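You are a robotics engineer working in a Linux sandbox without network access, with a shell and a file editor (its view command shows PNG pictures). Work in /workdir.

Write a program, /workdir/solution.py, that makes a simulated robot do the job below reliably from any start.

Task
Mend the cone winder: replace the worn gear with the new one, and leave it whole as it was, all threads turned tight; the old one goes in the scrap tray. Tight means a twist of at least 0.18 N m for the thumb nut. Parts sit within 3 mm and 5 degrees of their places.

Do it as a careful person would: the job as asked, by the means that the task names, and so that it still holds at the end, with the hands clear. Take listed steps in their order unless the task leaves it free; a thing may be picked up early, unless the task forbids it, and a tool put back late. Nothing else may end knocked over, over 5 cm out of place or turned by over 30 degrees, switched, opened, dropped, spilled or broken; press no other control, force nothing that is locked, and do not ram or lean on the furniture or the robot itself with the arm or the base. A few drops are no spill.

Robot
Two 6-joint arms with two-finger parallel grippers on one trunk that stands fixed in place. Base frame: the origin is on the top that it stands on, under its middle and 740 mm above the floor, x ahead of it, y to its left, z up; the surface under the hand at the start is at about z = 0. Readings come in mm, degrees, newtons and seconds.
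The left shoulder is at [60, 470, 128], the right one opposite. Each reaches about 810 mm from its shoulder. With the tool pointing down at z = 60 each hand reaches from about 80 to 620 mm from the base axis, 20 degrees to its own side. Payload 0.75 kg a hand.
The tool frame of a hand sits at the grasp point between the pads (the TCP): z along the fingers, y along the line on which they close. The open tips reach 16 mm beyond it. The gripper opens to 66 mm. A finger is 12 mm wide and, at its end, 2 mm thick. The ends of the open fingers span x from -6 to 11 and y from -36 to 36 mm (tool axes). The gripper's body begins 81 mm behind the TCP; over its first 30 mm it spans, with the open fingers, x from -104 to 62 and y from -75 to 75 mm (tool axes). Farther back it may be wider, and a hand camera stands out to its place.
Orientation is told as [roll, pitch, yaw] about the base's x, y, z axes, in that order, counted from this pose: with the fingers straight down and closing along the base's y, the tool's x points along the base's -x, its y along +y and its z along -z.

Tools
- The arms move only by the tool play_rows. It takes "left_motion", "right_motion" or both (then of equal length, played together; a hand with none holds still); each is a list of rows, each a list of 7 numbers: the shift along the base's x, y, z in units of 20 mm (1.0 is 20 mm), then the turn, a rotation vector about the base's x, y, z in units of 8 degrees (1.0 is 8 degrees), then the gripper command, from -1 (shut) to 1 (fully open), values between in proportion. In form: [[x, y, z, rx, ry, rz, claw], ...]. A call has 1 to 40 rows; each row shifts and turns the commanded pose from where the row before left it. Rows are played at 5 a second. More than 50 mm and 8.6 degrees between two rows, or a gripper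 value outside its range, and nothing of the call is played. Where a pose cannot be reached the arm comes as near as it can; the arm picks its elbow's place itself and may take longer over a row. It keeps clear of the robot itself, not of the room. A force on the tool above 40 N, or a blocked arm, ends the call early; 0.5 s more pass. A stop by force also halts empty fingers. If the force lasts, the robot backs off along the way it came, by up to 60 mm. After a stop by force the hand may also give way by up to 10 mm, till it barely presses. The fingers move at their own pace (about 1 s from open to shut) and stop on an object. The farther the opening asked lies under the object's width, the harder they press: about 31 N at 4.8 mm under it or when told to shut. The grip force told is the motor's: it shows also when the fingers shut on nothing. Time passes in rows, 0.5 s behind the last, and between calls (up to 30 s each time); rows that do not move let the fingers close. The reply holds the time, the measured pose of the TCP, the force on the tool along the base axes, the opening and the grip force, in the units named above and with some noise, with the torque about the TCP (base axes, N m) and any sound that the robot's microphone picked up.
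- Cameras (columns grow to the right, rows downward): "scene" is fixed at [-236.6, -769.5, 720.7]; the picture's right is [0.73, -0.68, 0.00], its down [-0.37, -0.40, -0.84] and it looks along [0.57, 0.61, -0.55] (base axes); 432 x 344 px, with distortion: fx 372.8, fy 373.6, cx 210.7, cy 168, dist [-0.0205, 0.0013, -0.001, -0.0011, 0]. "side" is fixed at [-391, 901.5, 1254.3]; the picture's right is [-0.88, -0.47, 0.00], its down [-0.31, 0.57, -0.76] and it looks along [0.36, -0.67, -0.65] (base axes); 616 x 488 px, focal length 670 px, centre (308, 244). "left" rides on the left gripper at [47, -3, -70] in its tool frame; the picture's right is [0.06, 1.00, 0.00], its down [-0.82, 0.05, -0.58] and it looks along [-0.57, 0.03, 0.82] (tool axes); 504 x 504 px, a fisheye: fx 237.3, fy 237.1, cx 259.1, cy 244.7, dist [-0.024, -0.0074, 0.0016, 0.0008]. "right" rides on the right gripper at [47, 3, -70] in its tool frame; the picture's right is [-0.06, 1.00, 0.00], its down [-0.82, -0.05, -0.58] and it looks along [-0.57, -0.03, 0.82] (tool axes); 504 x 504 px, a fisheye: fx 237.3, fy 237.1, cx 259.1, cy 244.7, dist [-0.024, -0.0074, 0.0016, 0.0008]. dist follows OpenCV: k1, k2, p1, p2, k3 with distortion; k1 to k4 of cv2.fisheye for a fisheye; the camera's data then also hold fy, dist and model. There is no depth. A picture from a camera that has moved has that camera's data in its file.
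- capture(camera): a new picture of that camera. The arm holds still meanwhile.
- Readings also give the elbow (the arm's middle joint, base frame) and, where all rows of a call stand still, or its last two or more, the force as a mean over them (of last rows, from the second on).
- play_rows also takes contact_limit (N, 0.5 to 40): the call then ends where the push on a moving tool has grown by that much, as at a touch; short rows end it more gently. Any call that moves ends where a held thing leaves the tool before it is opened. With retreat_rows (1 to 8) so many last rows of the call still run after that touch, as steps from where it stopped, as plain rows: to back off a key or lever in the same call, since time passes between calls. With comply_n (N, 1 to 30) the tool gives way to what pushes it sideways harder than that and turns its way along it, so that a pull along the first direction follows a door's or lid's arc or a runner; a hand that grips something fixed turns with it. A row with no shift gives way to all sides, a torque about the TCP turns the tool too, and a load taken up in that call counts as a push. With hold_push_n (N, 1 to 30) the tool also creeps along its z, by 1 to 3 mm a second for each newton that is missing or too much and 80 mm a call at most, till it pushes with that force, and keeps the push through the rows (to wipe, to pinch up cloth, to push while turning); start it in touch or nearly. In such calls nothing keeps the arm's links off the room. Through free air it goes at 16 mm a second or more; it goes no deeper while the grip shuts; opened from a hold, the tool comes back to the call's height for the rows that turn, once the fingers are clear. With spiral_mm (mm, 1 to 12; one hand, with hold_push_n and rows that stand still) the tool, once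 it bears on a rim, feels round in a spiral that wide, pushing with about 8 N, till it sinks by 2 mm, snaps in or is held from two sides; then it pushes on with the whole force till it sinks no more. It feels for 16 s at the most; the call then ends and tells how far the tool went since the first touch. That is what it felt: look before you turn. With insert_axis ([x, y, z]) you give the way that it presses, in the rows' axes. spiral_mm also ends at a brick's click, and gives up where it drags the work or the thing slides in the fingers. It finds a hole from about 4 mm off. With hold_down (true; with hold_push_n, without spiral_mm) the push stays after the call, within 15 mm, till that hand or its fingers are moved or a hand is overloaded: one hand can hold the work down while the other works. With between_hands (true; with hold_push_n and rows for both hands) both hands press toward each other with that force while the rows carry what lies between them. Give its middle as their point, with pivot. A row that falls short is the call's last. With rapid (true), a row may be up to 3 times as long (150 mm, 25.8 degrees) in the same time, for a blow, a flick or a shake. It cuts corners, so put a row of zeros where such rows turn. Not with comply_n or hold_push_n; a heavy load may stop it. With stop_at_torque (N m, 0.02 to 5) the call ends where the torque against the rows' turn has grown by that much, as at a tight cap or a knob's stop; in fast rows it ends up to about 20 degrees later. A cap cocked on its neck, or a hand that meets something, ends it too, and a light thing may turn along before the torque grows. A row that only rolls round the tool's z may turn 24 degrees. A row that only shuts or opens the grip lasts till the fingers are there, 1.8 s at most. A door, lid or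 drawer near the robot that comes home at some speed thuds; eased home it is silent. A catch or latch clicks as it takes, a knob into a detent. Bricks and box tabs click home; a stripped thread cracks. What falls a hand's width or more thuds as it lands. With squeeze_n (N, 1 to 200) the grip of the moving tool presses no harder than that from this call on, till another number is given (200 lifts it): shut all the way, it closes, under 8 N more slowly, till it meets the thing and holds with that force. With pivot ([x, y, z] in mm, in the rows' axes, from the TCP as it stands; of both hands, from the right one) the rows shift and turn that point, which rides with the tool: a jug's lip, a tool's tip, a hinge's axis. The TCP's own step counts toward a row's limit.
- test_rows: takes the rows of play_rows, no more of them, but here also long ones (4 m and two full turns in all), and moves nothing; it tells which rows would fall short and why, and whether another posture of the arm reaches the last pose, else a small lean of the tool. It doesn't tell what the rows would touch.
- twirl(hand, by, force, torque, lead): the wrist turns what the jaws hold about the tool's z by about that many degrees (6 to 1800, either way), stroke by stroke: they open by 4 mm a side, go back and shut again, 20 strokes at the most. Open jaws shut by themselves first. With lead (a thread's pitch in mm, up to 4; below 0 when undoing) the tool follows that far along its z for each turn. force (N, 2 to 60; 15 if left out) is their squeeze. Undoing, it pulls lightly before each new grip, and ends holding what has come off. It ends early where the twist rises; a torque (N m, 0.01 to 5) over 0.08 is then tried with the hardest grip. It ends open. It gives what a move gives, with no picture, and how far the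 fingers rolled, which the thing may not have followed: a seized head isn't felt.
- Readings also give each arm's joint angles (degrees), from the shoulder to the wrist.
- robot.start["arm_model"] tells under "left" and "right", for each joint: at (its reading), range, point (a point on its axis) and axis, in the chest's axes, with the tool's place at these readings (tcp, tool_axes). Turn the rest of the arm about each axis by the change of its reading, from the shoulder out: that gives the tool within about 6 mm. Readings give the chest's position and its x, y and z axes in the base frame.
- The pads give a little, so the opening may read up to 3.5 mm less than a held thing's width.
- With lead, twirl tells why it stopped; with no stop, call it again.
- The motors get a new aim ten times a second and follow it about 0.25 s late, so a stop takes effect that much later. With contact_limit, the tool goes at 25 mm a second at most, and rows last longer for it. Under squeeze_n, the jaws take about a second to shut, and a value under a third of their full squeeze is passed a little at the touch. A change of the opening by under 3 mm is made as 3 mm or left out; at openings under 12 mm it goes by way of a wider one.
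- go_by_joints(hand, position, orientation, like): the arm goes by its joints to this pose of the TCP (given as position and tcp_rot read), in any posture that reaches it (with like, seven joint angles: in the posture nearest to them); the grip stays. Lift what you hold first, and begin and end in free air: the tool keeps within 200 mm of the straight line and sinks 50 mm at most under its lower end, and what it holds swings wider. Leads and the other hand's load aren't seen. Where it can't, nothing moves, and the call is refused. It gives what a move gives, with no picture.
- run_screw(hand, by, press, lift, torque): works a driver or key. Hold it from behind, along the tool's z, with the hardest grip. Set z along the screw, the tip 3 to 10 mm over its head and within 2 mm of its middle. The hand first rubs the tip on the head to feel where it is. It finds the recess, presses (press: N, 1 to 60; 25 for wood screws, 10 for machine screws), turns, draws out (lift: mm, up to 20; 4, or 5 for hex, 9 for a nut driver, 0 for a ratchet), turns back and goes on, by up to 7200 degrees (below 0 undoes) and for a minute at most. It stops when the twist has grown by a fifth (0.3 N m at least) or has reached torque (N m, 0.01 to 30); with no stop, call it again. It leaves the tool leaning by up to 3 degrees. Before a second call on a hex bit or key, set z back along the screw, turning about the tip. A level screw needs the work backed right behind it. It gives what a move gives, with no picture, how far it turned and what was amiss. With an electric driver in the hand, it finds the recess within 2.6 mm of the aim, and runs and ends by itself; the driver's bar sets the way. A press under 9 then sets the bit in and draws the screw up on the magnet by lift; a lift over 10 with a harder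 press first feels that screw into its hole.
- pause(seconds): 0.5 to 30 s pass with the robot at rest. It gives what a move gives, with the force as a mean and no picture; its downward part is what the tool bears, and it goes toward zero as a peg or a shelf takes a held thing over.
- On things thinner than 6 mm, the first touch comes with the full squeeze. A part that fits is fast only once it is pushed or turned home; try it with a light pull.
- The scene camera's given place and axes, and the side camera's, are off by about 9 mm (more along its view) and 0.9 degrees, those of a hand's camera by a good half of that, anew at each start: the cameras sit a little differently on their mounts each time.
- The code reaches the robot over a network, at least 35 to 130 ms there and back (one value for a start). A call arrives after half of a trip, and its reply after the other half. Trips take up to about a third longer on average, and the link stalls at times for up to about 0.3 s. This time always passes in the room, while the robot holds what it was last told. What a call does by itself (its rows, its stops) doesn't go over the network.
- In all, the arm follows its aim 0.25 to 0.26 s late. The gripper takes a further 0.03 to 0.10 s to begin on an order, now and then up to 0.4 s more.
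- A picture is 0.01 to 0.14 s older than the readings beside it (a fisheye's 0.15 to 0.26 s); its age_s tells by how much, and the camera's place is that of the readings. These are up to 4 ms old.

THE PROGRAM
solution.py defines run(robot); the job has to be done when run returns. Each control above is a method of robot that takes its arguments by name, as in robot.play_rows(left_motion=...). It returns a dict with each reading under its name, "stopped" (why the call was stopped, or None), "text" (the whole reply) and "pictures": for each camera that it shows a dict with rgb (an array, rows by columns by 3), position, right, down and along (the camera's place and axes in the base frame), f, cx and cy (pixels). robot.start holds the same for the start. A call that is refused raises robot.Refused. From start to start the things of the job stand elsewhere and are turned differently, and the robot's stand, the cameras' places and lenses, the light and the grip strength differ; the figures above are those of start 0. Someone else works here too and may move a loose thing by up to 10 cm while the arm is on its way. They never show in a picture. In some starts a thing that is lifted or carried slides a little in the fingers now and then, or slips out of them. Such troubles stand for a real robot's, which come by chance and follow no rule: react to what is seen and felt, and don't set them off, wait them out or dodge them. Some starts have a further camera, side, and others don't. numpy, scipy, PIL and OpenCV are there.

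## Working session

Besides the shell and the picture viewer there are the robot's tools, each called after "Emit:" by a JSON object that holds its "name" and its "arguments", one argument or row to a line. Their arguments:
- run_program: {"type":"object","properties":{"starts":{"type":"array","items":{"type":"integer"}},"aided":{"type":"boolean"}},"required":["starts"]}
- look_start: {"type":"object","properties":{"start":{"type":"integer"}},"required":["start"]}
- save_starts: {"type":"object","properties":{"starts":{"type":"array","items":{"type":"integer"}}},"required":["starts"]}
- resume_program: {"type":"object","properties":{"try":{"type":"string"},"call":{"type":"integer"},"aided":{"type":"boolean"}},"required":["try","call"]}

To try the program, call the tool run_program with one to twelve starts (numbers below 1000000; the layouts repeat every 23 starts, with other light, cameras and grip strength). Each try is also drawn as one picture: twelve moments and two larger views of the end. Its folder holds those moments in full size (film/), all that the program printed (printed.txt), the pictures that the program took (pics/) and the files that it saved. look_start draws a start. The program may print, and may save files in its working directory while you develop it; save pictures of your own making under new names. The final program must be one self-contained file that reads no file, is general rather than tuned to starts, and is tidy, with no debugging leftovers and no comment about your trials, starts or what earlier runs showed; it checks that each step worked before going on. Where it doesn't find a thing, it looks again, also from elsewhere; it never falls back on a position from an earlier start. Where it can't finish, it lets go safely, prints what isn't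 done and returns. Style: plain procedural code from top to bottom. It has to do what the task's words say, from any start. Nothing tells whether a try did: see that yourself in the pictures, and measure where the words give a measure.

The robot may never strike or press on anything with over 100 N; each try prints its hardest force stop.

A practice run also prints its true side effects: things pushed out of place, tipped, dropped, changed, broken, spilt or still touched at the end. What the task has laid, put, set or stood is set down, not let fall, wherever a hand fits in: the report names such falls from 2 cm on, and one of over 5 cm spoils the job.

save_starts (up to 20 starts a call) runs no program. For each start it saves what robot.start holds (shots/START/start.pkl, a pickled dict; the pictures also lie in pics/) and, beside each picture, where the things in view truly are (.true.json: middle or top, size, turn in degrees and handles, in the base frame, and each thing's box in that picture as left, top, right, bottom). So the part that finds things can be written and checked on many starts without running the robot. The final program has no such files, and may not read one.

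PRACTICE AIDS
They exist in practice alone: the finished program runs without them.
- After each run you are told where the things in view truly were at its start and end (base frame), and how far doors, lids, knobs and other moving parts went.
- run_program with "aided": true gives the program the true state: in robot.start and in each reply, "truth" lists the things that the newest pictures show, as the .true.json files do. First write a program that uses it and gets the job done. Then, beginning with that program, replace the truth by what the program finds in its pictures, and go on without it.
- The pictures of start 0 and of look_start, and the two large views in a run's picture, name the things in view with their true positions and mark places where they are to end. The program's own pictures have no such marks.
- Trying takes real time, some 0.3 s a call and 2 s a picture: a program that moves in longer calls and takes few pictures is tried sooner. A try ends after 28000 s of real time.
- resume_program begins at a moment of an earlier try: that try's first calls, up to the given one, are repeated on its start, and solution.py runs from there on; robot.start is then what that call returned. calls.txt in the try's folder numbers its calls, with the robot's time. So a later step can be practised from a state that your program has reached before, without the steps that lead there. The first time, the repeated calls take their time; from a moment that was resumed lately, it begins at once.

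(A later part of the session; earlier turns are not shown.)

```bash
cd /workdir; cat dev/p4_look.py
```

```text
# ---------------------------------------------------------------- seeing where the hands and the parts are


def prepare(pic):
    pic = dict(pic)
    pic["image"] = pic["rgb"].astype(np.float32)
    return pic


def project_any(pic, points):
    """Pixels of points in the frame of any camera, and whether they are in its picture."""
    if pic.get("model") == "fisheye":
        pixels = project(pic, points)
        return pixels, in_view(pic, pixels, 3)
    flat = points[..., :2] / np.maximum(points[..., 2:], 1)
    flat = flat * (1 + pic.get("dist", [0])[0] * np.minimum((flat ** 2).sum(-1, keepdims=True), 2))
    pixels = flat * [pic["f"], pic.get("fy", pic["f"])] + [pic["cx"], pic["cy"]]
    return pixels, (pixels > 0).all(-1) & (pixels < np.array(pic["rgb"].shape[1::-1]) - 1).all(-1)


def guess_winder(pictures, around, span, yaws):
    """The pose in the base frame at which the winder's teal base and red crank best match the pictures."""
    inner = [(x, y, 30) for x in (-46, -38, 38, 46) for y in range(-90, 135, 14) if abs(x) > 40 or abs(y + 55) < 25]
    outer = [(x, y, 22) for x in (-62, 62) for y in range(-90, 135, 14)]
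    outer += [(x, y, 22) for x in range(-40, 41, 16) for y in (-113, 153)]
    crank = [(0, y, 94) for y in (66, 72, 78, 90, 98)]
    points = np.array(inner + outer + crank, float)
    offsets = np.arange(-span, span + 1, 6.0)
    shifts = np.stack(np.meshgrid(offsets, offsets, [0.0]), -1).reshape(-1, 1, 3)
    scores = np.zeros((len(yaws), len(shifts)))
    for pic in pictures:
        tone = tones(cv2.GaussianBlur(pic["rgb"], (0, 0), 1.0))
        teal = np.clip((-tone[..., 1] - 0.25) / 0.2, 0, 1) * (np.abs(tone[..., 2]) < 0.25)
        red = np.clip((tone[..., 1] - 0.45) / 0.25, 0, 1)
        maps = [cv2.GaussianBlur(m.astype(np.float32), (0, 0), blur) for m, blur in ((teal, 2), (red, 4))]
        for number, yaw in enumerate(yaws):
            placed = apply(around @ pose(turn=(0, 0, yaw)), points) + shifts
            pixels, seen = project_any(pic, apply(inv(camera_pose(pic)), placed))
            teal, red = [sample(m, pixels) * seen for m in maps]
            scores[number] += teal[:, :len(inner)].mean(1) - teal[:, len(inner):-len(crank)].mean(1)
            scores[number] += 0.3 * red[:, -len(crank):].mean(1)
    number, best = np.unravel_index(scores.argmax(), scores.shape)
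    return moved(around @ pose(turn=(0, 0, yaws[number])), shifts[best, 0])


def snap(hand):
    """A picture from a hand's camera, with the room's pose in it as the arm's joints tell it."""
    time.sleep(0.4)  # a picture is older than the readings beside it, so the arm has to stand for a moment
    reply = session["robot"].capture(camera=hand)
    pic = prepare(reply["pictures"][hand])
    pic["hand"], pic["tool"] = hand, inv(arms[hand]["mount"])
    pic["fingers"] = finger_shape(float(reading(hand, "width")))
    arms[hand]["q"] = solve(hand, camera_pose(pic) @ inv(arms[hand]["given mount"]), arms[hand]["q"])
    pic["room"] = pic["tool"] @ inv(hand_pose(hand))
    return pic


def frame_of(holder):
    """The pose in the room of what a part can be on: the room itself, a hand or another part."""
    if holder == "room":
        return np.eye(4)
    return hand_pose(holder) if holder in HANDS else frame_of(parts[holder]["on"]) @ parts[holder]["pose"]


def note(name, holder, T):
    """Remembers that a part is on this holder, at pose T in the room."""
    parts[name] = {"on": holder, "pose": inv(frame_of(holder)) @ T}


def other(hand):
    return HANDS[1 - HANDS.index(hand)]


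def scene_of(pic):
    """What a picture is expected to show."""
    hand = pic["hand"]
    scene = {name: (SHAPES[name], pic["room"] @ frame_of(name)) for name in parts}
    scene.update({name: (SHAPES[name], pic["tool"] @ part["pose"]) for name, part in parts.items() if part["on"] == hand})
    scene[hand] = (pic["fingers"], pic["tool"])
    scene[other(hand)] = (finger_shape(float(reading(other(hand), "width"))), pic["room"] @ hand_pose(other(hand)))
    return scene


def modelled(hand, q, errors):
    """The hand's pose as its camera would tell it, given the errors of the joints' readings, of the arm's place and
    of the camera's mount; and how that pose changes with each error."""
    frame = moved(arms[hand]["first frame"], errors[6:12])
    T, J = chain(hand, q + errors[:6])
    T, R, one, nil = frame @ T, frame[:3, :3], np.eye(3), np.zeros((3, 3))
    lever = np.radians(np.cross(one, T[:3, 3] - frame[:3, 3])).T
    J = np.block([[R @ J[:3], one, lever, T[:3, :3], nil], [R @ J[3:], nil, one, nil, T[:3, :3]]])
    return T @ pose(errors[12:15], errors[15:]), J


def calibrate():
    """Finds both arms' errors and the winder's place on the board from all sightings so far, by a Kalman filter."""
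    spread = [2, 2, 2, 3.5, 3, 2.5, 50, 50, 3, 0.3, 0.3, 5, 0.4, 0.3, 0.4, 0.2, 0.2, 0.2]
    places = {"left": slice(3, 21), "right": slice(21, 39)}
    for _ in range(3):
        known, state, doubt = session["errors"], np.zeros(39), np.diag(np.r_[0.4, 0.4, 0.1, spread, spread] ** 2)
        for hand, q, seen, base, noise, drift in session["sightings"]:
            doubt[:3, :3] += drift ** 2 * np.diag([1, 1, 0.2])
            doubt[places[hand], places[hand]][:6, :6] += 0.008 ** 2 * np.eye(6)
            G = np.zeros((9, 39))
            G[:3, :3] = np.eye(3)
            T, G[3:, places[hand]] = modelled(hand, q, known[places[hand]])
            miss = np.r_[base - known[:3], gap(T, seen)] - G @ (state - known)
            expected = G @ doubt @ G.T
            oddness = max(1.0, miss @ np.linalg.solve(expected + noise, miss) / 20)
            gain = doubt @ G.T @ inv(expected + oddness * noise)
            state, doubt = state + gain @ miss, doubt - gain @ G @ doubt
        session["errors"] = state
    parts["base"]["pose"] = pose((*state[:2], 0), state[2] * Z)
    for hand, place in places.items():
        arm, errors = arms[hand], state[place]
        arm["offsets"], arm["frame"] = errors[:6], moved(arm["first frame"], errors[6:12])
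        arm["mount"] = pose(errors[12:15], errors[15:]) @ arm["finger mount"]


# What a picture tells: whether it could be placed at all, how many points of the winder's outline fit and their share
# of all, the camera's pose in the room, the winder's x, y and yaw, and the covariance of these.
Sight = namedtuple("Sight", "placed count share camera base doubt")


def sight(pic, guess, reaches, spread, base_spread):
    """Fits the board and the winder to a picture, starting from a guess of the winder's pose."""
    hand, scene = pic["hand"], scene_of(pic)
    winder = ["base"] + [name for name in parts if place_of(name) == "base"]
    scene.update({name: (SHAPES[name], pic["room"] @ guess @ inv(frame_of("base")) @ frame_of(name)) for name in winder})
    outside = [name for name in scene if name != hand and place_of(name) != hand]
    movers = [(winder, pic["room"] @ pose(guess[:3, 3]), base_spread * np.array([1, 1, 0, 0, 0, 0.5])),
              (outside, pic["room"] @ pose(hand_pose(hand)[:3, 3]), spread)]
    winder = [name for name in winder if name not in TOOTHED]
    scene, quality, doubt = fit(pic, scene, ["board"] + winder, movers, reaches, set(winder[1:]) - session["untouched"])
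    count, share = tally(quality, "board", *winder)
    camera = inv(scene["board"][1])
    base = gap(np.eye(4), camera @ scene["base"][1])[[0, 1, 5]]
    log("look", hand, " ".join(f"{n[:2]}{c}/{s}" for n, (c, s) in quality.items()), gap(hand_pose(hand), camera @ pic["tool"]), hand_pose(hand)[:3, 3].round(), base, session["errors"][:3])
    return Sight(count >= 80 and share >= 0.55, *tally(quality, *winder), camera, base, doubt)


def shows_winder(seen):
    return seen.placed and seen.count >= 40 and seen.share >= 0.55


def learn_from(pic, seen):
    """Learns from a sight where the hand and the winder truly are. Returns whether the winder is clearly seen."""
    hand = pic["hand"]
    if seen.placed:
        signs, floor = np.r_[np.ones(3), -np.ones(6)], np.array([0.3, 0.3, 0.1, 0.25, 0.25, 0.25, 0.06, 0.06, 0.04])
        noise = seen.doubt * np.outer(signs, signs) + np.diag(floor ** 2)
        shift = seen.base - session["errors"][:3]
        pushed = shows_winder(seen) and shift @ np.linalg.solve(noise[:3, :3], shift) > 16
        sighted, drift = seen.camera @ inv(arms[hand]["finger mount"]), 30 + size(shift) if pushed else session["drift"]
        session["sightings"].append((hand, arms[hand]["q"], sighted, seen.base, noise, drift))
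        session["drift"] = 0.03
        calibrate()
        pic["tool"] = inv(arms[hand]["mount"])
        pic["room"] = pic["tool"] @ inv(hand_pose(hand))
    return shows_winder(seen)


def best_sight(pic):
    """The best fit of the winder: where it should be, slid along its length (which shows least), or farther off."""
    known = frame_of("base")
    best = sight(pic, known, (6, 3, 2, 2), (3, 3, 3, 0.7, 0.7, 0.7), 1.5)
    if best.share < 0.85 and len(outline(pic, scene_of(pic), ["base"])["points"]) > 80:
        guesses = [known @ pose(slide * Y) for slide in (0, -8, 8)]
        if not shows_winder(best):
            camera = dict(zip(("right", "down", "along", "position"), inv(pic["room"])[:3].T))
            guesses.append(guess_winder([{**pic, **camera}], known, 108, np.arange(-40, 41, 4)))
        for guess in guesses:
            seen = sight(pic, guess, (20, 14, 10, 6, 3, 2), (1, 1, 1, 0.3, 0.3, 0.3), 10)
            if shows_winder(seen) and seen.share > best.share + 0.08 and seen.count > best.count + 15:
                best = seen
    return best


def look(hand):
    """Takes a picture and learns from it."""
    pic, before = snap(hand), frame_of("base")
    learn_from(pic, best_sight(pic))
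    keep(pic)
    if size(gap(before, frame_of("base"))) > 10:
        raise Mishap("the winder has moved")
    return pic


def find_mount(hand, pic):
    """Finds how the camera sits on the hand from the fingers' outline."""
    given = inv(arms[hand]["given mount"])
    backdrop = [slab("mat", (0, 0), (3000, 3000), 1, [(0, 200), (0, 210)], step=1e4, trust=0)]

    def fitted(T, spread, reaches):
        scene = {hand: (pic["fingers"], T), "backdrop": (backdrop, given)}
        scene, quality, _ = fit(pic, scene, [hand], [([hand], T, spread)], reaches)
        return (*tally(quality, hand), scene[hand][1])

    shifts = np.r_[np.zeros((1, 3)), 5 * np.eye(3), -5 * np.eye(3)]
    tries = [fitted(given @ pose(shift), (4, 4, 4, 0.1, 0.1, 0.1), (14, 8, 4, 2)) for shift in shifts]
    count, share, T = fitted(max(tries, key=lambda found: found[0])[2], (2, 2, 2, 0.3, 0.3, 0.3), (4, 2, 2))
    log("mount", hand, count, round(share, 2), gap(arms[hand]["given mount"], inv(T)))
    if share > 0.7:
        arms[hand]["mount"] = arms[hand]["finger mount"] = inv(T)
    return share > 0.7


def get_bearings(hand, views):
    """Calibrates a hand's camera and its arm from pictures of the winder at these poses."""
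    arm, mounted, found = arms[hand], False, 0
    swing(hand, views[0])
    for view in views:
        go(hand, view)
        pic = snap(hand)
        if found:
            found += learn_from(pic, sight(pic, frame_of("base"), (14, 8, 4, 2, 2), (8, 8, 8, 2, 2, 2), 0.5))
            continue
        mounted = mounted or find_mount(hand, pic)
        if mounted:
            frame, winder = arm["frame"], guess_winder([pic], inv(arm["first frame"]), 66, np.arange(-10, 11, 2.5))
            arm["frame"] = inv(winder) @ camera_pose(pic) @ inv(arm["mount"]) @ inv(chain(hand, arm["q"])[0])
            pic = snap(hand)
            found = int(learn_from(pic, sight(pic, frame_of("base"), (20, 14, 10, 6, 3, 2), (20, 20, 20, 4, 4, 4), 0.5)))
            arm["frame"] = arm["frame"] if found else frame
    if found < 2:
        raise Mishap(f"the {hand} camera did not find the winder")


# ---------------------------------------------------------------- finding the loose parts


def tooth_phase(pic, T):
    """The turn about its axis that puts the teeth of a gear at pose T (camera's frame) on those in the picture."""
    a = np.radians(np.arange(0, 360, 1.0))
    ring = apply(T, np.c_[32 * np.cos(a), 32 * np.sin(a), np.full(360, 8.0)])
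    level = tones(sample(pic["image"], project(pic, ring)[None]))[0, :, 0]
    return np.degrees(np.angle(((level - level.mean()) * np.exp(32j * a)).sum())) / 32


def refit(pic, name, guess, about, spread, reaches=(6, 3, 2, 2)):
    """Fits a part near a guess of its pose. spread is in the axes of the frame about; both are given in the room.

    Returns how many points of its outline fit, their share of all, and its pose.
    """
    scene, frame = scene_of(pic), pic["room"] @ about
    scene[name] = (SHAPES[name], pic["room"] @ guess)
    scene, quality, _ = fit(pic, scene, [name], [([name], frame, spread)], reaches)
    if name in TOOTHED:
        T = scene[name][1] @ pose(turn=tooth_phase(pic, scene[name][1]) * Z)
        scene[name] = (TOOTHED[name], T)
        scene, quality, _ = fit(pic, scene, [name], [([name], T, (0, 0, 0, 0, 0, 3)), ([name], frame, spread)], (3, 2, 2))
    return (*tally(quality, name), inv(pic["room"]) @ scene[name][1])


def middle_of(name, T):
    return apply(T, (CORNERS[name].min(0) + CORNERS[name].max(0)) / 2)


def place_of(name):
    """What a part is on, or None while it is not known where it is."""
    return parts[name]["on"] if name in parts else None


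def load_of(hand):
    return next((name for name in parts if place_of(name) == hand), None)


def lose(name):
    session["last seen"][name] = middle_of(name, frame_of(name))[:2]
    del parts[name]


def off_seat(name, T):
    """The shift and the turn by which a part at pose T is off its place on the winder; a round part's own turn aside."""
    seat = frame_of("base") @ SEATS[name]
    if name in ROUND:
        return np.r_[T[:3, 3] - seat[:3, 3], angle_between(T[:3, 2], Z), 0, 0]
    return gap(seat, T)


def ground_near(place, name):
    """A function that gives the height of what a part would lie on, at points near a place."""
    span = np.ptp(CORNERS[name], axis=0).max() * 0.6 + 20
    steps, eye = np.arange(-span, span, 2.0), np.r_[place[:2], 5000]
    scene = {thing: (SHAPES[thing], pose(-eye) @ frame_of(thing)) for thing in parts if thing != name and place_of(thing) not in HANDS}
    directions = unit(np.stack(np.meshgrid(steps, steps, [-5000.0], indexing="ij"), -1).reshape(-1, 3))
    heights = np.maximum(0, 5000 + directions[:, 2] * cast(scene, directions)[0]).reshape(len(steps), -1)

    def ground(points):
        cells = np.clip(np.round((points[..., :2] - place[:2] + span) / 2), 0, len(steps) - 1).astype(int)
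        return heights[cells[..., 0], cells[..., 1]]

    return ground


LEANS = np.array([pose(turn=(x, y, 0)) for x in range(-21, 22, 3) for y in range(-21, 22, 3)])


def resting(name, place, turn, ground, scale=1.0):
    """The pose of a part that lies with its middle over a place, turned so; on uneven ground it leans.

    With a scale under or over 1, it is taken to miss or to touch what is just at its edge.
    """
    T = turn @ pose(-middle_of(name, np.eye(4)))
    points = apply(T, np.concatenate([s["points"][::3] for s in SHAPES[name]]))
    heights = (ground(scale * points + np.r_[place[:2], 0]) - LEANS[:, 2, :3] @ points.T).max(1)
    best = (heights + 20 * (1 - LEANS[:, 2, 2])).argmin()
    return pose((*place[:2], heights[best])) @ LEANS[best] @ T


def fit_lying(pic, name, guess, reaches=(8, 4, 2, 2), slack=4):
    """Fits a part that lies about. One that lies on level ground is taken to stay on it."""
    middle, corners = middle_of(name, guess), apply(guess, CORNERS[name])
    level = np.abs(ground_near(middle, name)(corners) - corners[:, 2].min()).max() < 1.5 and name not in TOOTHED
    spread = (slack, slack, 0.4, 0.3, 0.3, slack) if level else (slack, slack, 3, 6, 6, slack)
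    return refit(pic, name, guess, pose(middle), spread, reaches)


def fit_seated(pic, name, yaw=0.0, height=0.0):
    """Fits a part on its pin or shaft."""
    guess = frame_of("base") @ SEATS[name] @ pose(height * Z, yaw * Z)
    return refit(pic, name, guess, guess, (0.7, 0.7, 4, 1.5, 1.5, 0.5 if name == "bridge" else 8), (10, 6, 3, 2, 2))


def convincing(name, count, share):
    return count >= 20 and share >= (0.45 if name in ("worn gear", "tray") else 0.55)


def confirm(pic, name):
    """Whether a part still lies where it was. If so, its pose is brought up to date; if not, it counts as lost."""
    count, share, T = fit_lying(pic, name, frame_of(name))
    log("confirm", name, count, round(share, 2), T[:3, 3], T[:3, 2] * 57.3, gap(frame_of(name), T))
    note(name, "room", T) if convincing(name, count, share) else lose(name)
    return name in parts


def likeness_to(pic, name):
    """For every second pixel: its ray, how much its colour is the part's rather than that of what is known to be there,
    and the point of what is known that it would show."""
    rows, cols = pic["rgb"].shape[:2]
    pixels = np.stack(np.meshgrid(np.arange(0, cols, 2.0), np.arange(0, rows, 2.0)), -1)
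    directions, camera = rays(pic, pixels), inv(pic["room"])
    depth, paint, thing = [a.reshape(pixels.shape[:2]) for a in cast(scene_of(pic), directions.reshape(-1, 3))]
    odd = tones(cv2.GaussianBlur(pic["image"], (0, 0), 0.8)[::2, ::2]) - PAINT_TONES[paint]
    odd -= np.median(odd[thing == "board"], axis=0) if (thing == "board").sum() > 500 else 0
    contrast = PAINT_TONES[SHAPES[name][0]["paint"]] - PAINT_TONES[paint]
    strength = np.maximum((contrast ** 2).sum(-1), 0.02)
    along = (odd * contrast).sum(-1) / strength
    astray = np.sqrt(((odd - along[..., None] * contrast) ** 2).sum(-1) / strength)
    likeness = np.clip(np.minimum(along, 1.2) - 0.5 * astray, 0, 1) * in_view(pic, pixels, 4) * ~np.isin(thing, HANDS)
    ways = directions @ camera[:3, :3].T
    fall = np.maximum(-ways[..., 2], 0.05)
    depth = np.minimum(depth, camera[2, 3] / fall) - np.ptp(CORNERS[name], axis=0).min() / 2 / fall
    return directions, likeness.astype(np.float32), camera[:3, 3] + ways * depth[..., None]


def guesses_for(pic, name, around, radius):
    """Poses in which a part would cover patches of its colour, with how well each does, the best first."""
    directions, likeness, places = likeness_to(pic, name)
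    camera, extent = inv(pic["room"]), np.ptp(CORNERS[name], axis=0)
    blur = 0.15 * np.median(extent) * pic["f"] / camera[2, 3]
    smooth = cv2.GaussianBlur(likeness, (0, 0), blur) - 0.7 * cv2.GaussianBlur(likeness, (0, 0), 3 * blur)
    peaks = (smooth == cv2.dilate(smooth, np.ones((15, 15)))) & (smooth > 0.08)
    peaks &= np.linalg.norm(places[..., :2] - around, axis=-1) < radius
    guesses = []
    for row, col in sorted(np.argwhere(peaks), key=lambda peak: -smooth[tuple(peak)])[:4]:
        place = places[row, col]
        ground, width = ground_near(place, name), min(int(0.75 * extent.max() * pic["f"] / size(place - camera[:3, 3]) / 2) + 3, 90)
        patch = np.pad(likeness, 2 * width)[row:row + 4 * width + 1, col:col + 4 * width + 1]
        window = np.pad(directions, [(width, width), (width, width), (0, 0)], "edge")[row:row + 2 * width + 1, col:col + 2 * width + 1]
        for tilt, yaws in RESTS[name]:
            for yaw in yaws:
                turn = pose(turn=yaw * Z) @ pose(turn=tilt)
                T = resting(name, place, turn, ground)
                paints = cast({name: (SHAPES[name], pic["room"] @ T)}, window.reshape(-1, 3))[1]
                template = (paints == SHAPES[name][0]["paint"]).reshape(window.shape[:2]).astype(np.float32)
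                if 0 < template.mean() < 1:
                    _, score, _, best = cv2.minMaxLoc(cv2.matchTemplate(patch, template, cv2.TM_CCOEFF_NORMED))
                    middle = middle_of(name, T)
                    way = camera[:3, :3] @ rays(pic, project(pic, apply(pic["room"], middle)) + 2.0 * (np.array(best) - width))
                    guesses.append((score, camera[:3, 3] + way * (middle[2] - camera[2, 3]) / min(way[2], -0.05), turn))
    poses = []
    for score, place, turn in sorted([guess for guess in guesses if guess[0] > 0.45], key=lambda guess: -guess[0])[:8]:
        free, touching = [resting(name, place, turn, ground_near(place, name), scale) for scale in (0.85, 1.15)]
        poses += [(score, free)] + [(score, touching)] * (size(gap(free, touching)) > 2)
    return poses


def search(pic, name, around, radius=160):
    """Looks for a part by its colour and its outline, in every way that it can lie, within a radius of a place.

    Returns whether it is there beyond doubt, what it is on and its pose, or None if nothing is like it.
    """
    if name in SEATS and name in session["last seen"] and size((frame_of("base") @ SEATS[name])[:2, 3] - around) < 60:
        fits = [fit_seated(pic, name, yaw, height) for yaw in (ALL_ROUND if name == "crank" else [0]) for height in {0, LOOSE.get(name, 0)}]
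        count, share, T = max(fits, key=lambda found: found[1] * min(found[0], 40))
        log("search seat", name, count, round(share, 2), off_seat(name, T))
        if convincing(name, count, share - 0.1):
            return True, "base", T
    fits = []
    for score, guess in guesses_for(pic, name, around, radius):
        count, share, T = fit_lying(pic, name, guess, (10, 8, 6, 4, 2, 2), 10)
        log("search", name, round(score, 2), middle_of(name, guess), guess[2, :3], count, round(share, 2), middle_of(name, T), T[2, :3])
        fits.append((convincing(name, count, share), score + share, T))
    if not fits:
        return None
    sure, _, T = max(fits, key=lambda found: found[:2])
    return sure, "room", T
```

```bash
cd /workdir; cat dev/p5_handle.py
```

```text
# ---------------------------------------------------------------- moving among the things

TIP = np.array([3.6, 0, 16.0])  # the middle of the fingertips in the tool's frame
BODY = np.concatenate([s["corners"] for s in finger_shape(66)[-2:]])
SHOVED = 1.5  # by how many mm the winder may have slid on the board when it was touched
USUAL_YAW = {"left": 90.0, "right": -80.0}
SIDE = {"left": 1, "right": -1}


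def tips(place, yaw, pitch=0.0):
    """The pose of a hand whose fingertips are at this place."""
    return down(place, yaw, pitch) @ pose(-TIP)


def yaw_of(T):
    return float(np.degrees(np.arctan2(-T[0, 1], T[1, 1])))


def separation(one, two, least):
    """How far apart two things are at least, if that is less than least. Each is given by its solids and its pose."""
    T = inv(one[1]) @ two[1]
    back, middles, radii = inv(T), apply(T, [b["middle"] for b in two[0]]), np.array([b["radius"] for b in two[0]])
    for a in one[0]:
        for number in np.flatnonzero(np.linalg.norm(middles - a["middle"], axis=1) - radii - a["radius"] < least):
            b = two[0][number]
            apart = [((apply(M, far["corners"]) @ near["normals"].T).min(0) - near["offsets"]).max()
                     for near, far, M in ((a, b, T), (b, a, back))]
            least = min(least, max(apart))
    return least


def is_clear(hand, poses, margin, width=None, leave_out=None):
    """Whether the hand, with what it holds, keeps this far from everything else at all these poses."""
    own = [(finger_shape(width or float(reading(hand, "width"))), np.eye(4))]
    own += [(SHAPES[name], part["pose"]) for name, part in parts.items() if part["on"] == hand]
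    things = [(SHAPES[name], frame_of(name)) for name in parts if name not in ("board", leave_out) and place_of(name) != hand]
    things += [(SURROUNDINGS, np.eye(4)), (finger_shape(float(reading(other(hand), "width"))), hand_pose(other(hand)))]
    return all(separation((solids, T @ local), thing, margin) >= margin for T in poses for solids, local in own for thing in things)


def within_reach(hand, *poses):
    return all(posture(hand, T) is not None for T in poses)


def travel(hand, goal):
    """Goes to a pose in free air: straight up or down, across at a height that is clear and within reach, and to the pose."""
    start = hand_pose(hand)
    low, level = sorted((start[2, 3], goal[2, 3]))
    for margin in (14, 7, 2):
        for height in [*np.arange(level, 280, 10), *np.arange(level - 10, low, -10), low]:
            ends = [raised(T, height - T[2, 3]) for T in (start, goal)]
            corners = [T for T, end in zip(ends, (start, goal)) if abs(height - end[2, 3]) > 1]
            spare = [raised(T, 5) for T in corners]
            if is_clear(hand, ends, margin) and within_reach(hand, *spare) and is_clear(hand, line(hand, *ends, 18), margin):
                log("travel", hand, start[:3, 3].round(), goal[:3, 3].round(), round(yaw_of(goal)), "at", round(height))
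                go(hand, *corners, goal)
                if arms[hand]["rows"] > 400:  # the commanded pose strays a little with every row, and more at a stop
                    swing(hand, goal)
                return
    raise Mishap(f"the {hand} hand has no clear way")


def stand_aside(hand):
    goal = down((20, SIDE[hand] * 230, 195), USUAL_YAW[hand] / 2)
    if size(gap(hand_pose(hand), goal)) > 25:
        travel(hand, goal)


def lower(hand, goal, speed=4.0, **options):
    """Moves the hand straight to a pose, giving way to what it meets. Returns how far above it the hand stays."""
    stopped = follow(hand, line(hand, hand_pose(hand), goal, speed), free=False, **options)
    if stopped:
        raise Mishap(f"the {hand} arm was stopped ({stopped})")
    return hand_pose(hand)[2, 3] - goal[2, 3]


def touch_down(hand, goal):
    """Lowers the hand till it, or what it holds, bears on what is expected at this pose."""
    return any(lower(hand, raised(goal, -depth)) > 1.5 for depth in (2, 5, 8, 11))


def view_of(hand, place, turn):
    """A pose within reach from which the hand's camera looks down on a place, or on one as near to it as it can."""
    shoulder = apply(arms[hand]["frame"], arms[hand]["points"][1])
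    for share in np.arange(0, 0.4, 0.06):
        for height in (130, 155, 180):
            for more in (0, 45, -45, 90, -90, 180):
                above = np.r_[place + share * (shoulder[:2] - place), height]
                view = down(above, USUAL_YAW[hand] + turn + more) @ pose((-35, 0, 0))
                if within_reach(hand, view, raised(view, 25)) and is_clear(hand, [view], 15):
                    return view
    return None


def locate(hand, name):
    """Looks for a part: where it was last, around there, and then all over the hand's side. Returns whether it was found.

    What is like the part from afar is looked at again from straight above.
    """
    last = middle_of(name, frame_of(name))[:2] if name in parts else session["last seen"].get(name)
    places = [] if last is None else [last + shift for shift in ((0, 0), (-70, 70), (70, -70), (70, 70), (-70, -70))]
    places += [np.array([x, SIDE[hand] * y]) for x, y in ((-20, 210), (20, 330), (130, 150), (-110, 90), (100, 0), (-110, 330))]
    hints = []
    if not load_of(hand):
        set_opening(hand, 66)
    while places:
        place = places.pop(0)
        view = view_of(hand, place, 50 * SIDE[hand] * -sum(size(hint - place) < 30 for hint in hints[:-1]))
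        if view is None:
            continue
        travel(hand, view)
        pic = look(hand)
        if name in parts and confirm(pic, name):
            return True
        found = search(pic, name, place)
        if found:
            sure, holder, T = found
            hint = middle_of(name, T)[:2]
            if sure:
                note(name, holder, T)
                if holder == "base" or size(hint - place) < 45:
                    return True
            if sum(size(hint - earlier) < 30 for earlier in hints) < 3 and len(hints) < 9:
                hints.append(hint)
                places.insert(0, hint)
    return False


# ---------------------------------------------------------------- taking and putting the parts

# A grip: the point between the pads in the part's frame, how far the fingertips go past it, the opening before and
# while it is held, the yaws of the hand (None for any) and the least and the most that it may lean from the part's axis.
Grip = namedtuple("Grip", "centre depth opening width yaws leans")
GEAR_GRIPS = [Grip((0, 0, 17), 6, 44, 20.7, None, (0, 50)), Grip((0, 0, 4), 4, 66, 61.5, None, (60, 180))]
GRIPS = {  # the first grip is the one for fitting the part, a second serves to stand it up
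    "worn gear": GEAR_GRIPS, "new gear": GEAR_GRIPS,
    "bridge": [Grip((0, 22, 6.5), 4, 50, 29.4, (90, -90), (0, 60))],
    "nut": [Grip((0, 0, 10), 6, 44, 25.7, None, (0, 180))],
    "head": [Grip((0, 0, 14.5), 5, 56, 34.8, None, (0, 120))],
    "crank": [Grip((0, 0, 12), 5, 44, 25.0, (90, -90), (0, 60)), Grip((0, 38.1, 41), 4, 36, 15.5, (0, 180), (30, 120))],
}
MOST_LEAN = {"worn gear": 30, "new gear": 14, "bridge": 14, "nut": 4, "head": 20, "crank": 24}  # in the fingers, for fitting
HAND_FOR = {"worn gear": "right", "new gear": "right", "bridge": "left", "nut": "right", "head": "right", "crank": "left"}
PARKING = {"worn gear": (-10, -180), "new gear": (-10, -180), "bridge": (130, 120), "nut": (100, -75), "head": (100, -160),
           "crank": (-10, 205)}


def holding(grip, yaw, pitch=0.0):
    """The pose, in a part's frame, of a hand that has this grip on it."""
    return tips(grip.centre, yaw, pitch) @ pose(grip.depth * Z)


def choose_grip(hand, name):
    """A grip and the hand's pose for it in the part's frame: as upright as may be, within reach and clear of other things."""
    T, choices = frame_of(name), []
    fingertips = [TIP + (x, y, 0) for x in (-5, 5) for y in (-15, 15)]
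    for number, grip in enumerate(GRIPS[name]):
        lean = np.degrees(np.arctan2(T[2, 1], T[2, 0])) if angle_between(T[:3, 2], Z) > 20 else USUAL_YAW[hand] - yaw_of(T)
        for yaw in grip.yaws or lean + np.arange(0, 360, 15):
            for pitch in [p for p in range(-175, 181, 5) if grip.leans[0] <= abs(p) <= grip.leans[1]]:
                at = T @ holding(grip, yaw, pitch)
                tilt, slant = angle_between(at[:3, 2], -Z), abs(90 - angle_between(at[:3, 1], Z))
                at = raised(at, max(0, lowest(T, CORNERS[name]) + 2 - lowest(at, fingertips)))
                if tilt < 56 and slant < 32 and lowest(at, BODY) > MAT_Z + 7:
                    cost = max(tilt, abs(pitch)) + 0.5 * slant + 0.1 * abs(wrapped(yaw_of(at) - USUAL_YAW[hand])) + 30 * number
                    choices.append((cost, grip, at))
    choices.sort(key=lambda choice: choice[0])
    for margin, tried in ((7, choices[:40]), (2, choices)):
        for _, grip, at in tried:
            way = [at, raised(at, 15), at @ pose(-20 * Z), at @ pose(-55 * Z)]
            if is_clear(hand, way, margin, grip.opening, name) and within_reach(hand, way[0], way[-1], raised(at, 45)):
                return grip, inv(T) @ at
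    return None


def shut(hand, name, grip):
    relax(hand)
    arms[hand]["grip"] = grip
    found = set_opening(hand, 0)
    status(hand, "shut " + name)
    if place_of(name) == "base":
        session["drift"] = SHOVED
    session["untouched"].discard(name)
    if abs(found - grip.width) > max(1.5, 0.07 * grip.width):
        set_opening(hand, grip.opening)
        lose(name)
        raise Mishap(f"the fingers shut to {found:.0f} mm on the {name}")


def close_on(hand, name, grip, local):
    """Comes down on a part, checking on the way where it is, and shuts the fingers on it."""
    set_opening(hand, grip.opening)
    travel(hand, frame_of(name) @ local @ pose(-55 * Z))
    for back in (55, 20):
        if back < 55:
            go(hand, frame_of(name) @ local @ pose(-back * Z), speed=14)
        pic, before = look(hand), frame_of(name)
        if place_of(name) == "room":
            if not confirm(pic, name):
                raise Mishap(f"the {name} is not where it was")
            spun = turn_of(inv(before) @ frame_of(name))[2]
            local = pose(turn=-spun * Z) @ local if name in ROUND else local
    arrive(hand, frame_of(name) @ local, TIP, across=0.8)
    shut(hand, name, grip)
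    T = inv(hand_pose(hand)) @ frame_of(name)
    parts[name] = {"on": hand, "pose": moved(T, -apply(T, grip.centre)[1] * Y)}


def still_holds(hand):
    return abs(reading(hand, "width") - arms[hand]["grip"].width) < 4


def fit_held(pic, name):
    """Fits a held part where it was in the fingers; failing that, also slid and turned between them."""
    before = frame_of(name)
    about = hand_pose(pic["hand"]) @ pose(TIP - 4 * Z)
    best = refit(pic, name, before, about, (1.5, 0.5, 1.5, 0.7, 2, 0.7))
    if best[1] < 0.7:
        slides = [pose((x, 0, z), (0, tilt, 0)) for x in (0, -7, 7) for z in (0, 6) for tilt in (0, -9, 9, -20, 20)]
        fits = [refit(pic, name, about @ slide @ inv(about) @ before, about, (4, 0.5, 4, 1, 7, 1), (12, 6, 3, 2, 2))
                for slide in slides]
        found = max(fits, key=lambda found: found[1] * min(found[0], 60))
        best = found if found[1] > best[1] + 0.1 else best
    return best


def check_grip(hand, name):
    """Looks how a part sits in the fingers, and where the hand is. Returns whether it is held well enough to be fitted."""
    pic = look(hand)
    if not still_holds(hand):
        raise Mishap(f"the {name} has slipped out of the fingers")
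    count, share, T = fit_held(pic, name)
    log("grip", name, count, round(share, 2), gap(parts[name]["pose"], inv(hand_pose(hand)) @ T), round(angle_between(T[:3, 2], -hand_pose(hand)[:3, 2])))
    note(name, hand, T)
    upright = angle_between(parts[name]["pose"][:3, 2], -Z) < MOST_LEAN[name]
    return upright and share > 0.35 and arms[hand]["grip"] == GRIPS[name][0] and hand == HAND_FOR[name]


def carrying(hand, name, T, yaw):
    """The hand's pose that puts the held part at pose T; a round part is turned so that the hand has this yaw."""
    back = inv(parts[name]["pose"])
    return T @ pose(turn=(yaw - yaw_of(T @ back) if name in ROUND else 0) * Z) @ back


def let_go(hand, name, holder):
    relax(hand)
    note(name, holder, frame_of(name))
    set_opening(hand, arms[hand]["grip"].opening)
    go(hand, hand_pose(hand) @ pose(-35 * Z), speed=12)


def set_down(hand, name, goal, into=None):
    """Carries the held part to where the hand has this pose, till it bears."""
    local = parts[name]["pose"]
    travel(hand, raised(goal, 16))
    check_grip(hand, name)
    if into and not confirm(look(hand), into):
        raise Mishap(f"the {into} is not where it was")
    goal = raised(goal, lowest(goal @ local, CORNERS[name]) - lowest(goal @ parts[name]["pose"], CORNERS[name]))
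    if size(gap(local, parts[name]["pose"])[3:]) > 6:
        raise Mishap(f"the {name} has turned in the fingers")
    go(hand, raised(goal, 4), speed=5)
    if not touch_down(hand, goal):
        raise Mishap(f"the {name} did not come to rest")
    status(hand, "down " + name)


def standing(hand, name):
    """The turn in which to put the held part down: as nearly upright as the hand can lean for over the board."""
    first = arms[hand]["grip"] == GRIPS[name][0]
    upright, back = pose(turn=RESTS[name][0][0] if first else np.zeros(3)), inv(parts[name]["pose"])
    _, across, fingers = (upright @ back)[:3, :3].T
    axis = across * np.copysign(1, np.cross(fingers, -Z) @ across)
    for short in range(0, 180, 3):
        T = pose(turn=short * axis) @ upright
        if lowest(T @ back, BODY) > lowest(T, CORNERS[name]) + 7 and angle_between((T @ back)[:3, 2], -Z) < 56:
            return T, first and short < 4
    raise Mishap(f"the {name} cannot be put down as it is held")


def parking_place(hand, name, turn):
    """The hand's pose that puts the held part, turned so, on a free place of the board which its own hand can reach."""
    back, owner = inv(parts[name]["pose"]), HAND_FOR[name]
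    yaws = [yaw_of(hand_pose(hand))] + [USUAL_YAW[hand] + more for more in (0, 90, -90, 180)]
    spins = [yaw - yaw_of(turn @ back) for yaw in yaws] if name != "bridge" else [0, 180, 90, -90]
    places = [np.array([x, y]) for x in range(-50, 191, 15) for y in range(-405, 256, 15)]
    for place in sorted(places, key=lambda place: size(place - PARKING[name])):
        if not within_reach(owner, down((*place, 90), USUAL_YAW[owner])):
            continue
        for spin in spins:
            T = pose(turn=spin * Z) @ turn
            T = moved(T, np.r_[place - middle_of(name, T)[:2], MAT_Z - lowest(T, CORNERS[name])])
            x, y = apply(T, CORNERS[name])[:, :2].T
            goal, on_board = T @ back, x.min() > -68 and x.max() < 198 and y.max() < 272
            if on_board and is_clear(hand, [raised(goal, 12)], 20, arms[hand]["grip"].opening) and within_reach(hand, goal, raised(goal, 80)):
                return goal
    raise Unfinished(f"there is no free place for the {name}")


def park(hand, name):
    """Stands the held part on the board. One that has to settle by itself must be looked for afresh."""
    turn, steady = standing(hand, name)
    set_down(hand, name, parking_place(hand, name, turn))
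    let_go(hand, name, "room")
    if not steady:
        lose(name)


def make_way(hand, name):
    """Readies a hand for a part: it puts down any other, and the other hand, if empty, stands aside."""
    if not load_of(other(hand)):
        stand_aside(other(hand))
    if load_of(hand) not in (None, name):
        park(hand, load_of(hand))


def find(name):
    """Finds a part that is lost, with whichever hand's camera."""
    for hand in (HAND_FOR.get(name, "right"), other(HAND_FOR.get(name, "right"))):
        if name not in parts:
            make_way(hand, name)
            locate(hand, name)
    if name not in parts:
        raise Unfinished(f"the {name} was not found")


def lift_clear(hand, name):
    """Lifts the held part off the ground, or slowly and straight off its pin."""
    off, start = off_seat(name, frame_of(name)), hand_pose(hand)
    rise = max(12, ENTRIES[name] + 10 - off[2]) if size(off[:2]) < 6 else 12
    for height in [height for height in (6, 16, 32) if height < rise - 8] + [rise]:
        lower(hand, raised(start, height))


def take(name):
    """Gets a part into its own hand, or into the other if only that can get at it. Returns the hand."""
    for hand in (HAND_FOR[name], other(HAND_FOR[name])):
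        if place_of(name) not in HANDS:
            make_way(hand, name)
            choice = (place_of(name) == "base" or locate(hand, name)) and choose_grip(hand, name)
            if choice:
                close_on(hand, name, *choice)
    if place_of(name) not in HANDS:
        raise Unfinished(f"neither hand can get at the {name}" if name in parts else f"the {name} was not found")
    lift_clear(place_of(name), name)
    return place_of(name)


def fetch(name):
    """Gets a part into its own hand, held well. One that has fallen over, or lies out of reach, is first put down aright."""
    for _ in range(6):
        hand = take(name)
        if check_grip(hand, name):
            return make_way(hand, name)
        park(hand, name)
    raise Unfinished(f"the {name} could not be stood up")


FEELING = [(0, 0)] + [radius * np.array([np.cos(a), np.sin(a)]) for radius in (1.2, 2.4) for a in np.arange(6) * np.pi / 3]


def height_over_seat(name):
    return (frame_of(name) - SEATS[name])[2, 3]


def seating(name, yaw, height, shift=(0, 0)):
    return carrying(HAND_FOR[name], name, moved(frame_of("base") @ SEATS[name], np.r_[shift, height]), yaw)


def thread(name, yaw):
    """Brings the held part's hole over the end of its pin or shaft and a few mm down it."""
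    hand, entry = HAND_FOR[name], ENTRIES[name]
    travel(hand, seating(name, yaw, entry + 20))
    if not check_grip(hand, name):
        raise Mishap(f"the {name} has turned in the fingers")
    arrive(hand, seating(name, yaw, entry), parts[name]["pose"][:3, 3], 9, across=1.2, along=2)
    for shift in FEELING:
        if not check_grip(hand, name):
            raise Mishap(f"the {name} has turned in the fingers")
        trim(hand, seating(name, yaw, entry, shift), parts[name]["pose"][:3, 3], 3, about=0.4 if name == "bridge" else 1.5)
        log("over", name, off_seat(name, frame_of(name))); truth(name, "base")
        for _ in range(2):
            if height_over_seat(name) > entry - 2.5:
                sink(hand, height_over_seat(name) - entry + 4)
                log("sunk", name, off_seat(name, frame_of(name)), reading(hand, "force"))
        if height_over_seat(name) < entry - 2:
            return
        relax(hand)
        sink(hand, -4)
    raise Mishap(f"the {name} did not go onto its pin")


def leave_seated(name):
    """Lets go of a part on the winder and looks whether it sits in its place."""
    hand, session["drift"] = HAND_FOR[name], SHOVED
    let_go(hand, name, "base")
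    count, share, T = fit_seated(look(hand), name)
    off = off_seat(name, T)
    log("seated", name, count, round(share, 2), off); truth(name, "base")
    if share < 0.3:
        lose(name)
        raise Mishap(f"the {name} is not seen in its place")
    if convincing(name, count, share) and (size(off[:3]) > 2.6 or size(off[3:]) > 4):
        note(name, "base", T)
        raise Mishap(f"the {name} does not sit in its place")
    parts[name]["pose"] = SEATS[name]
```

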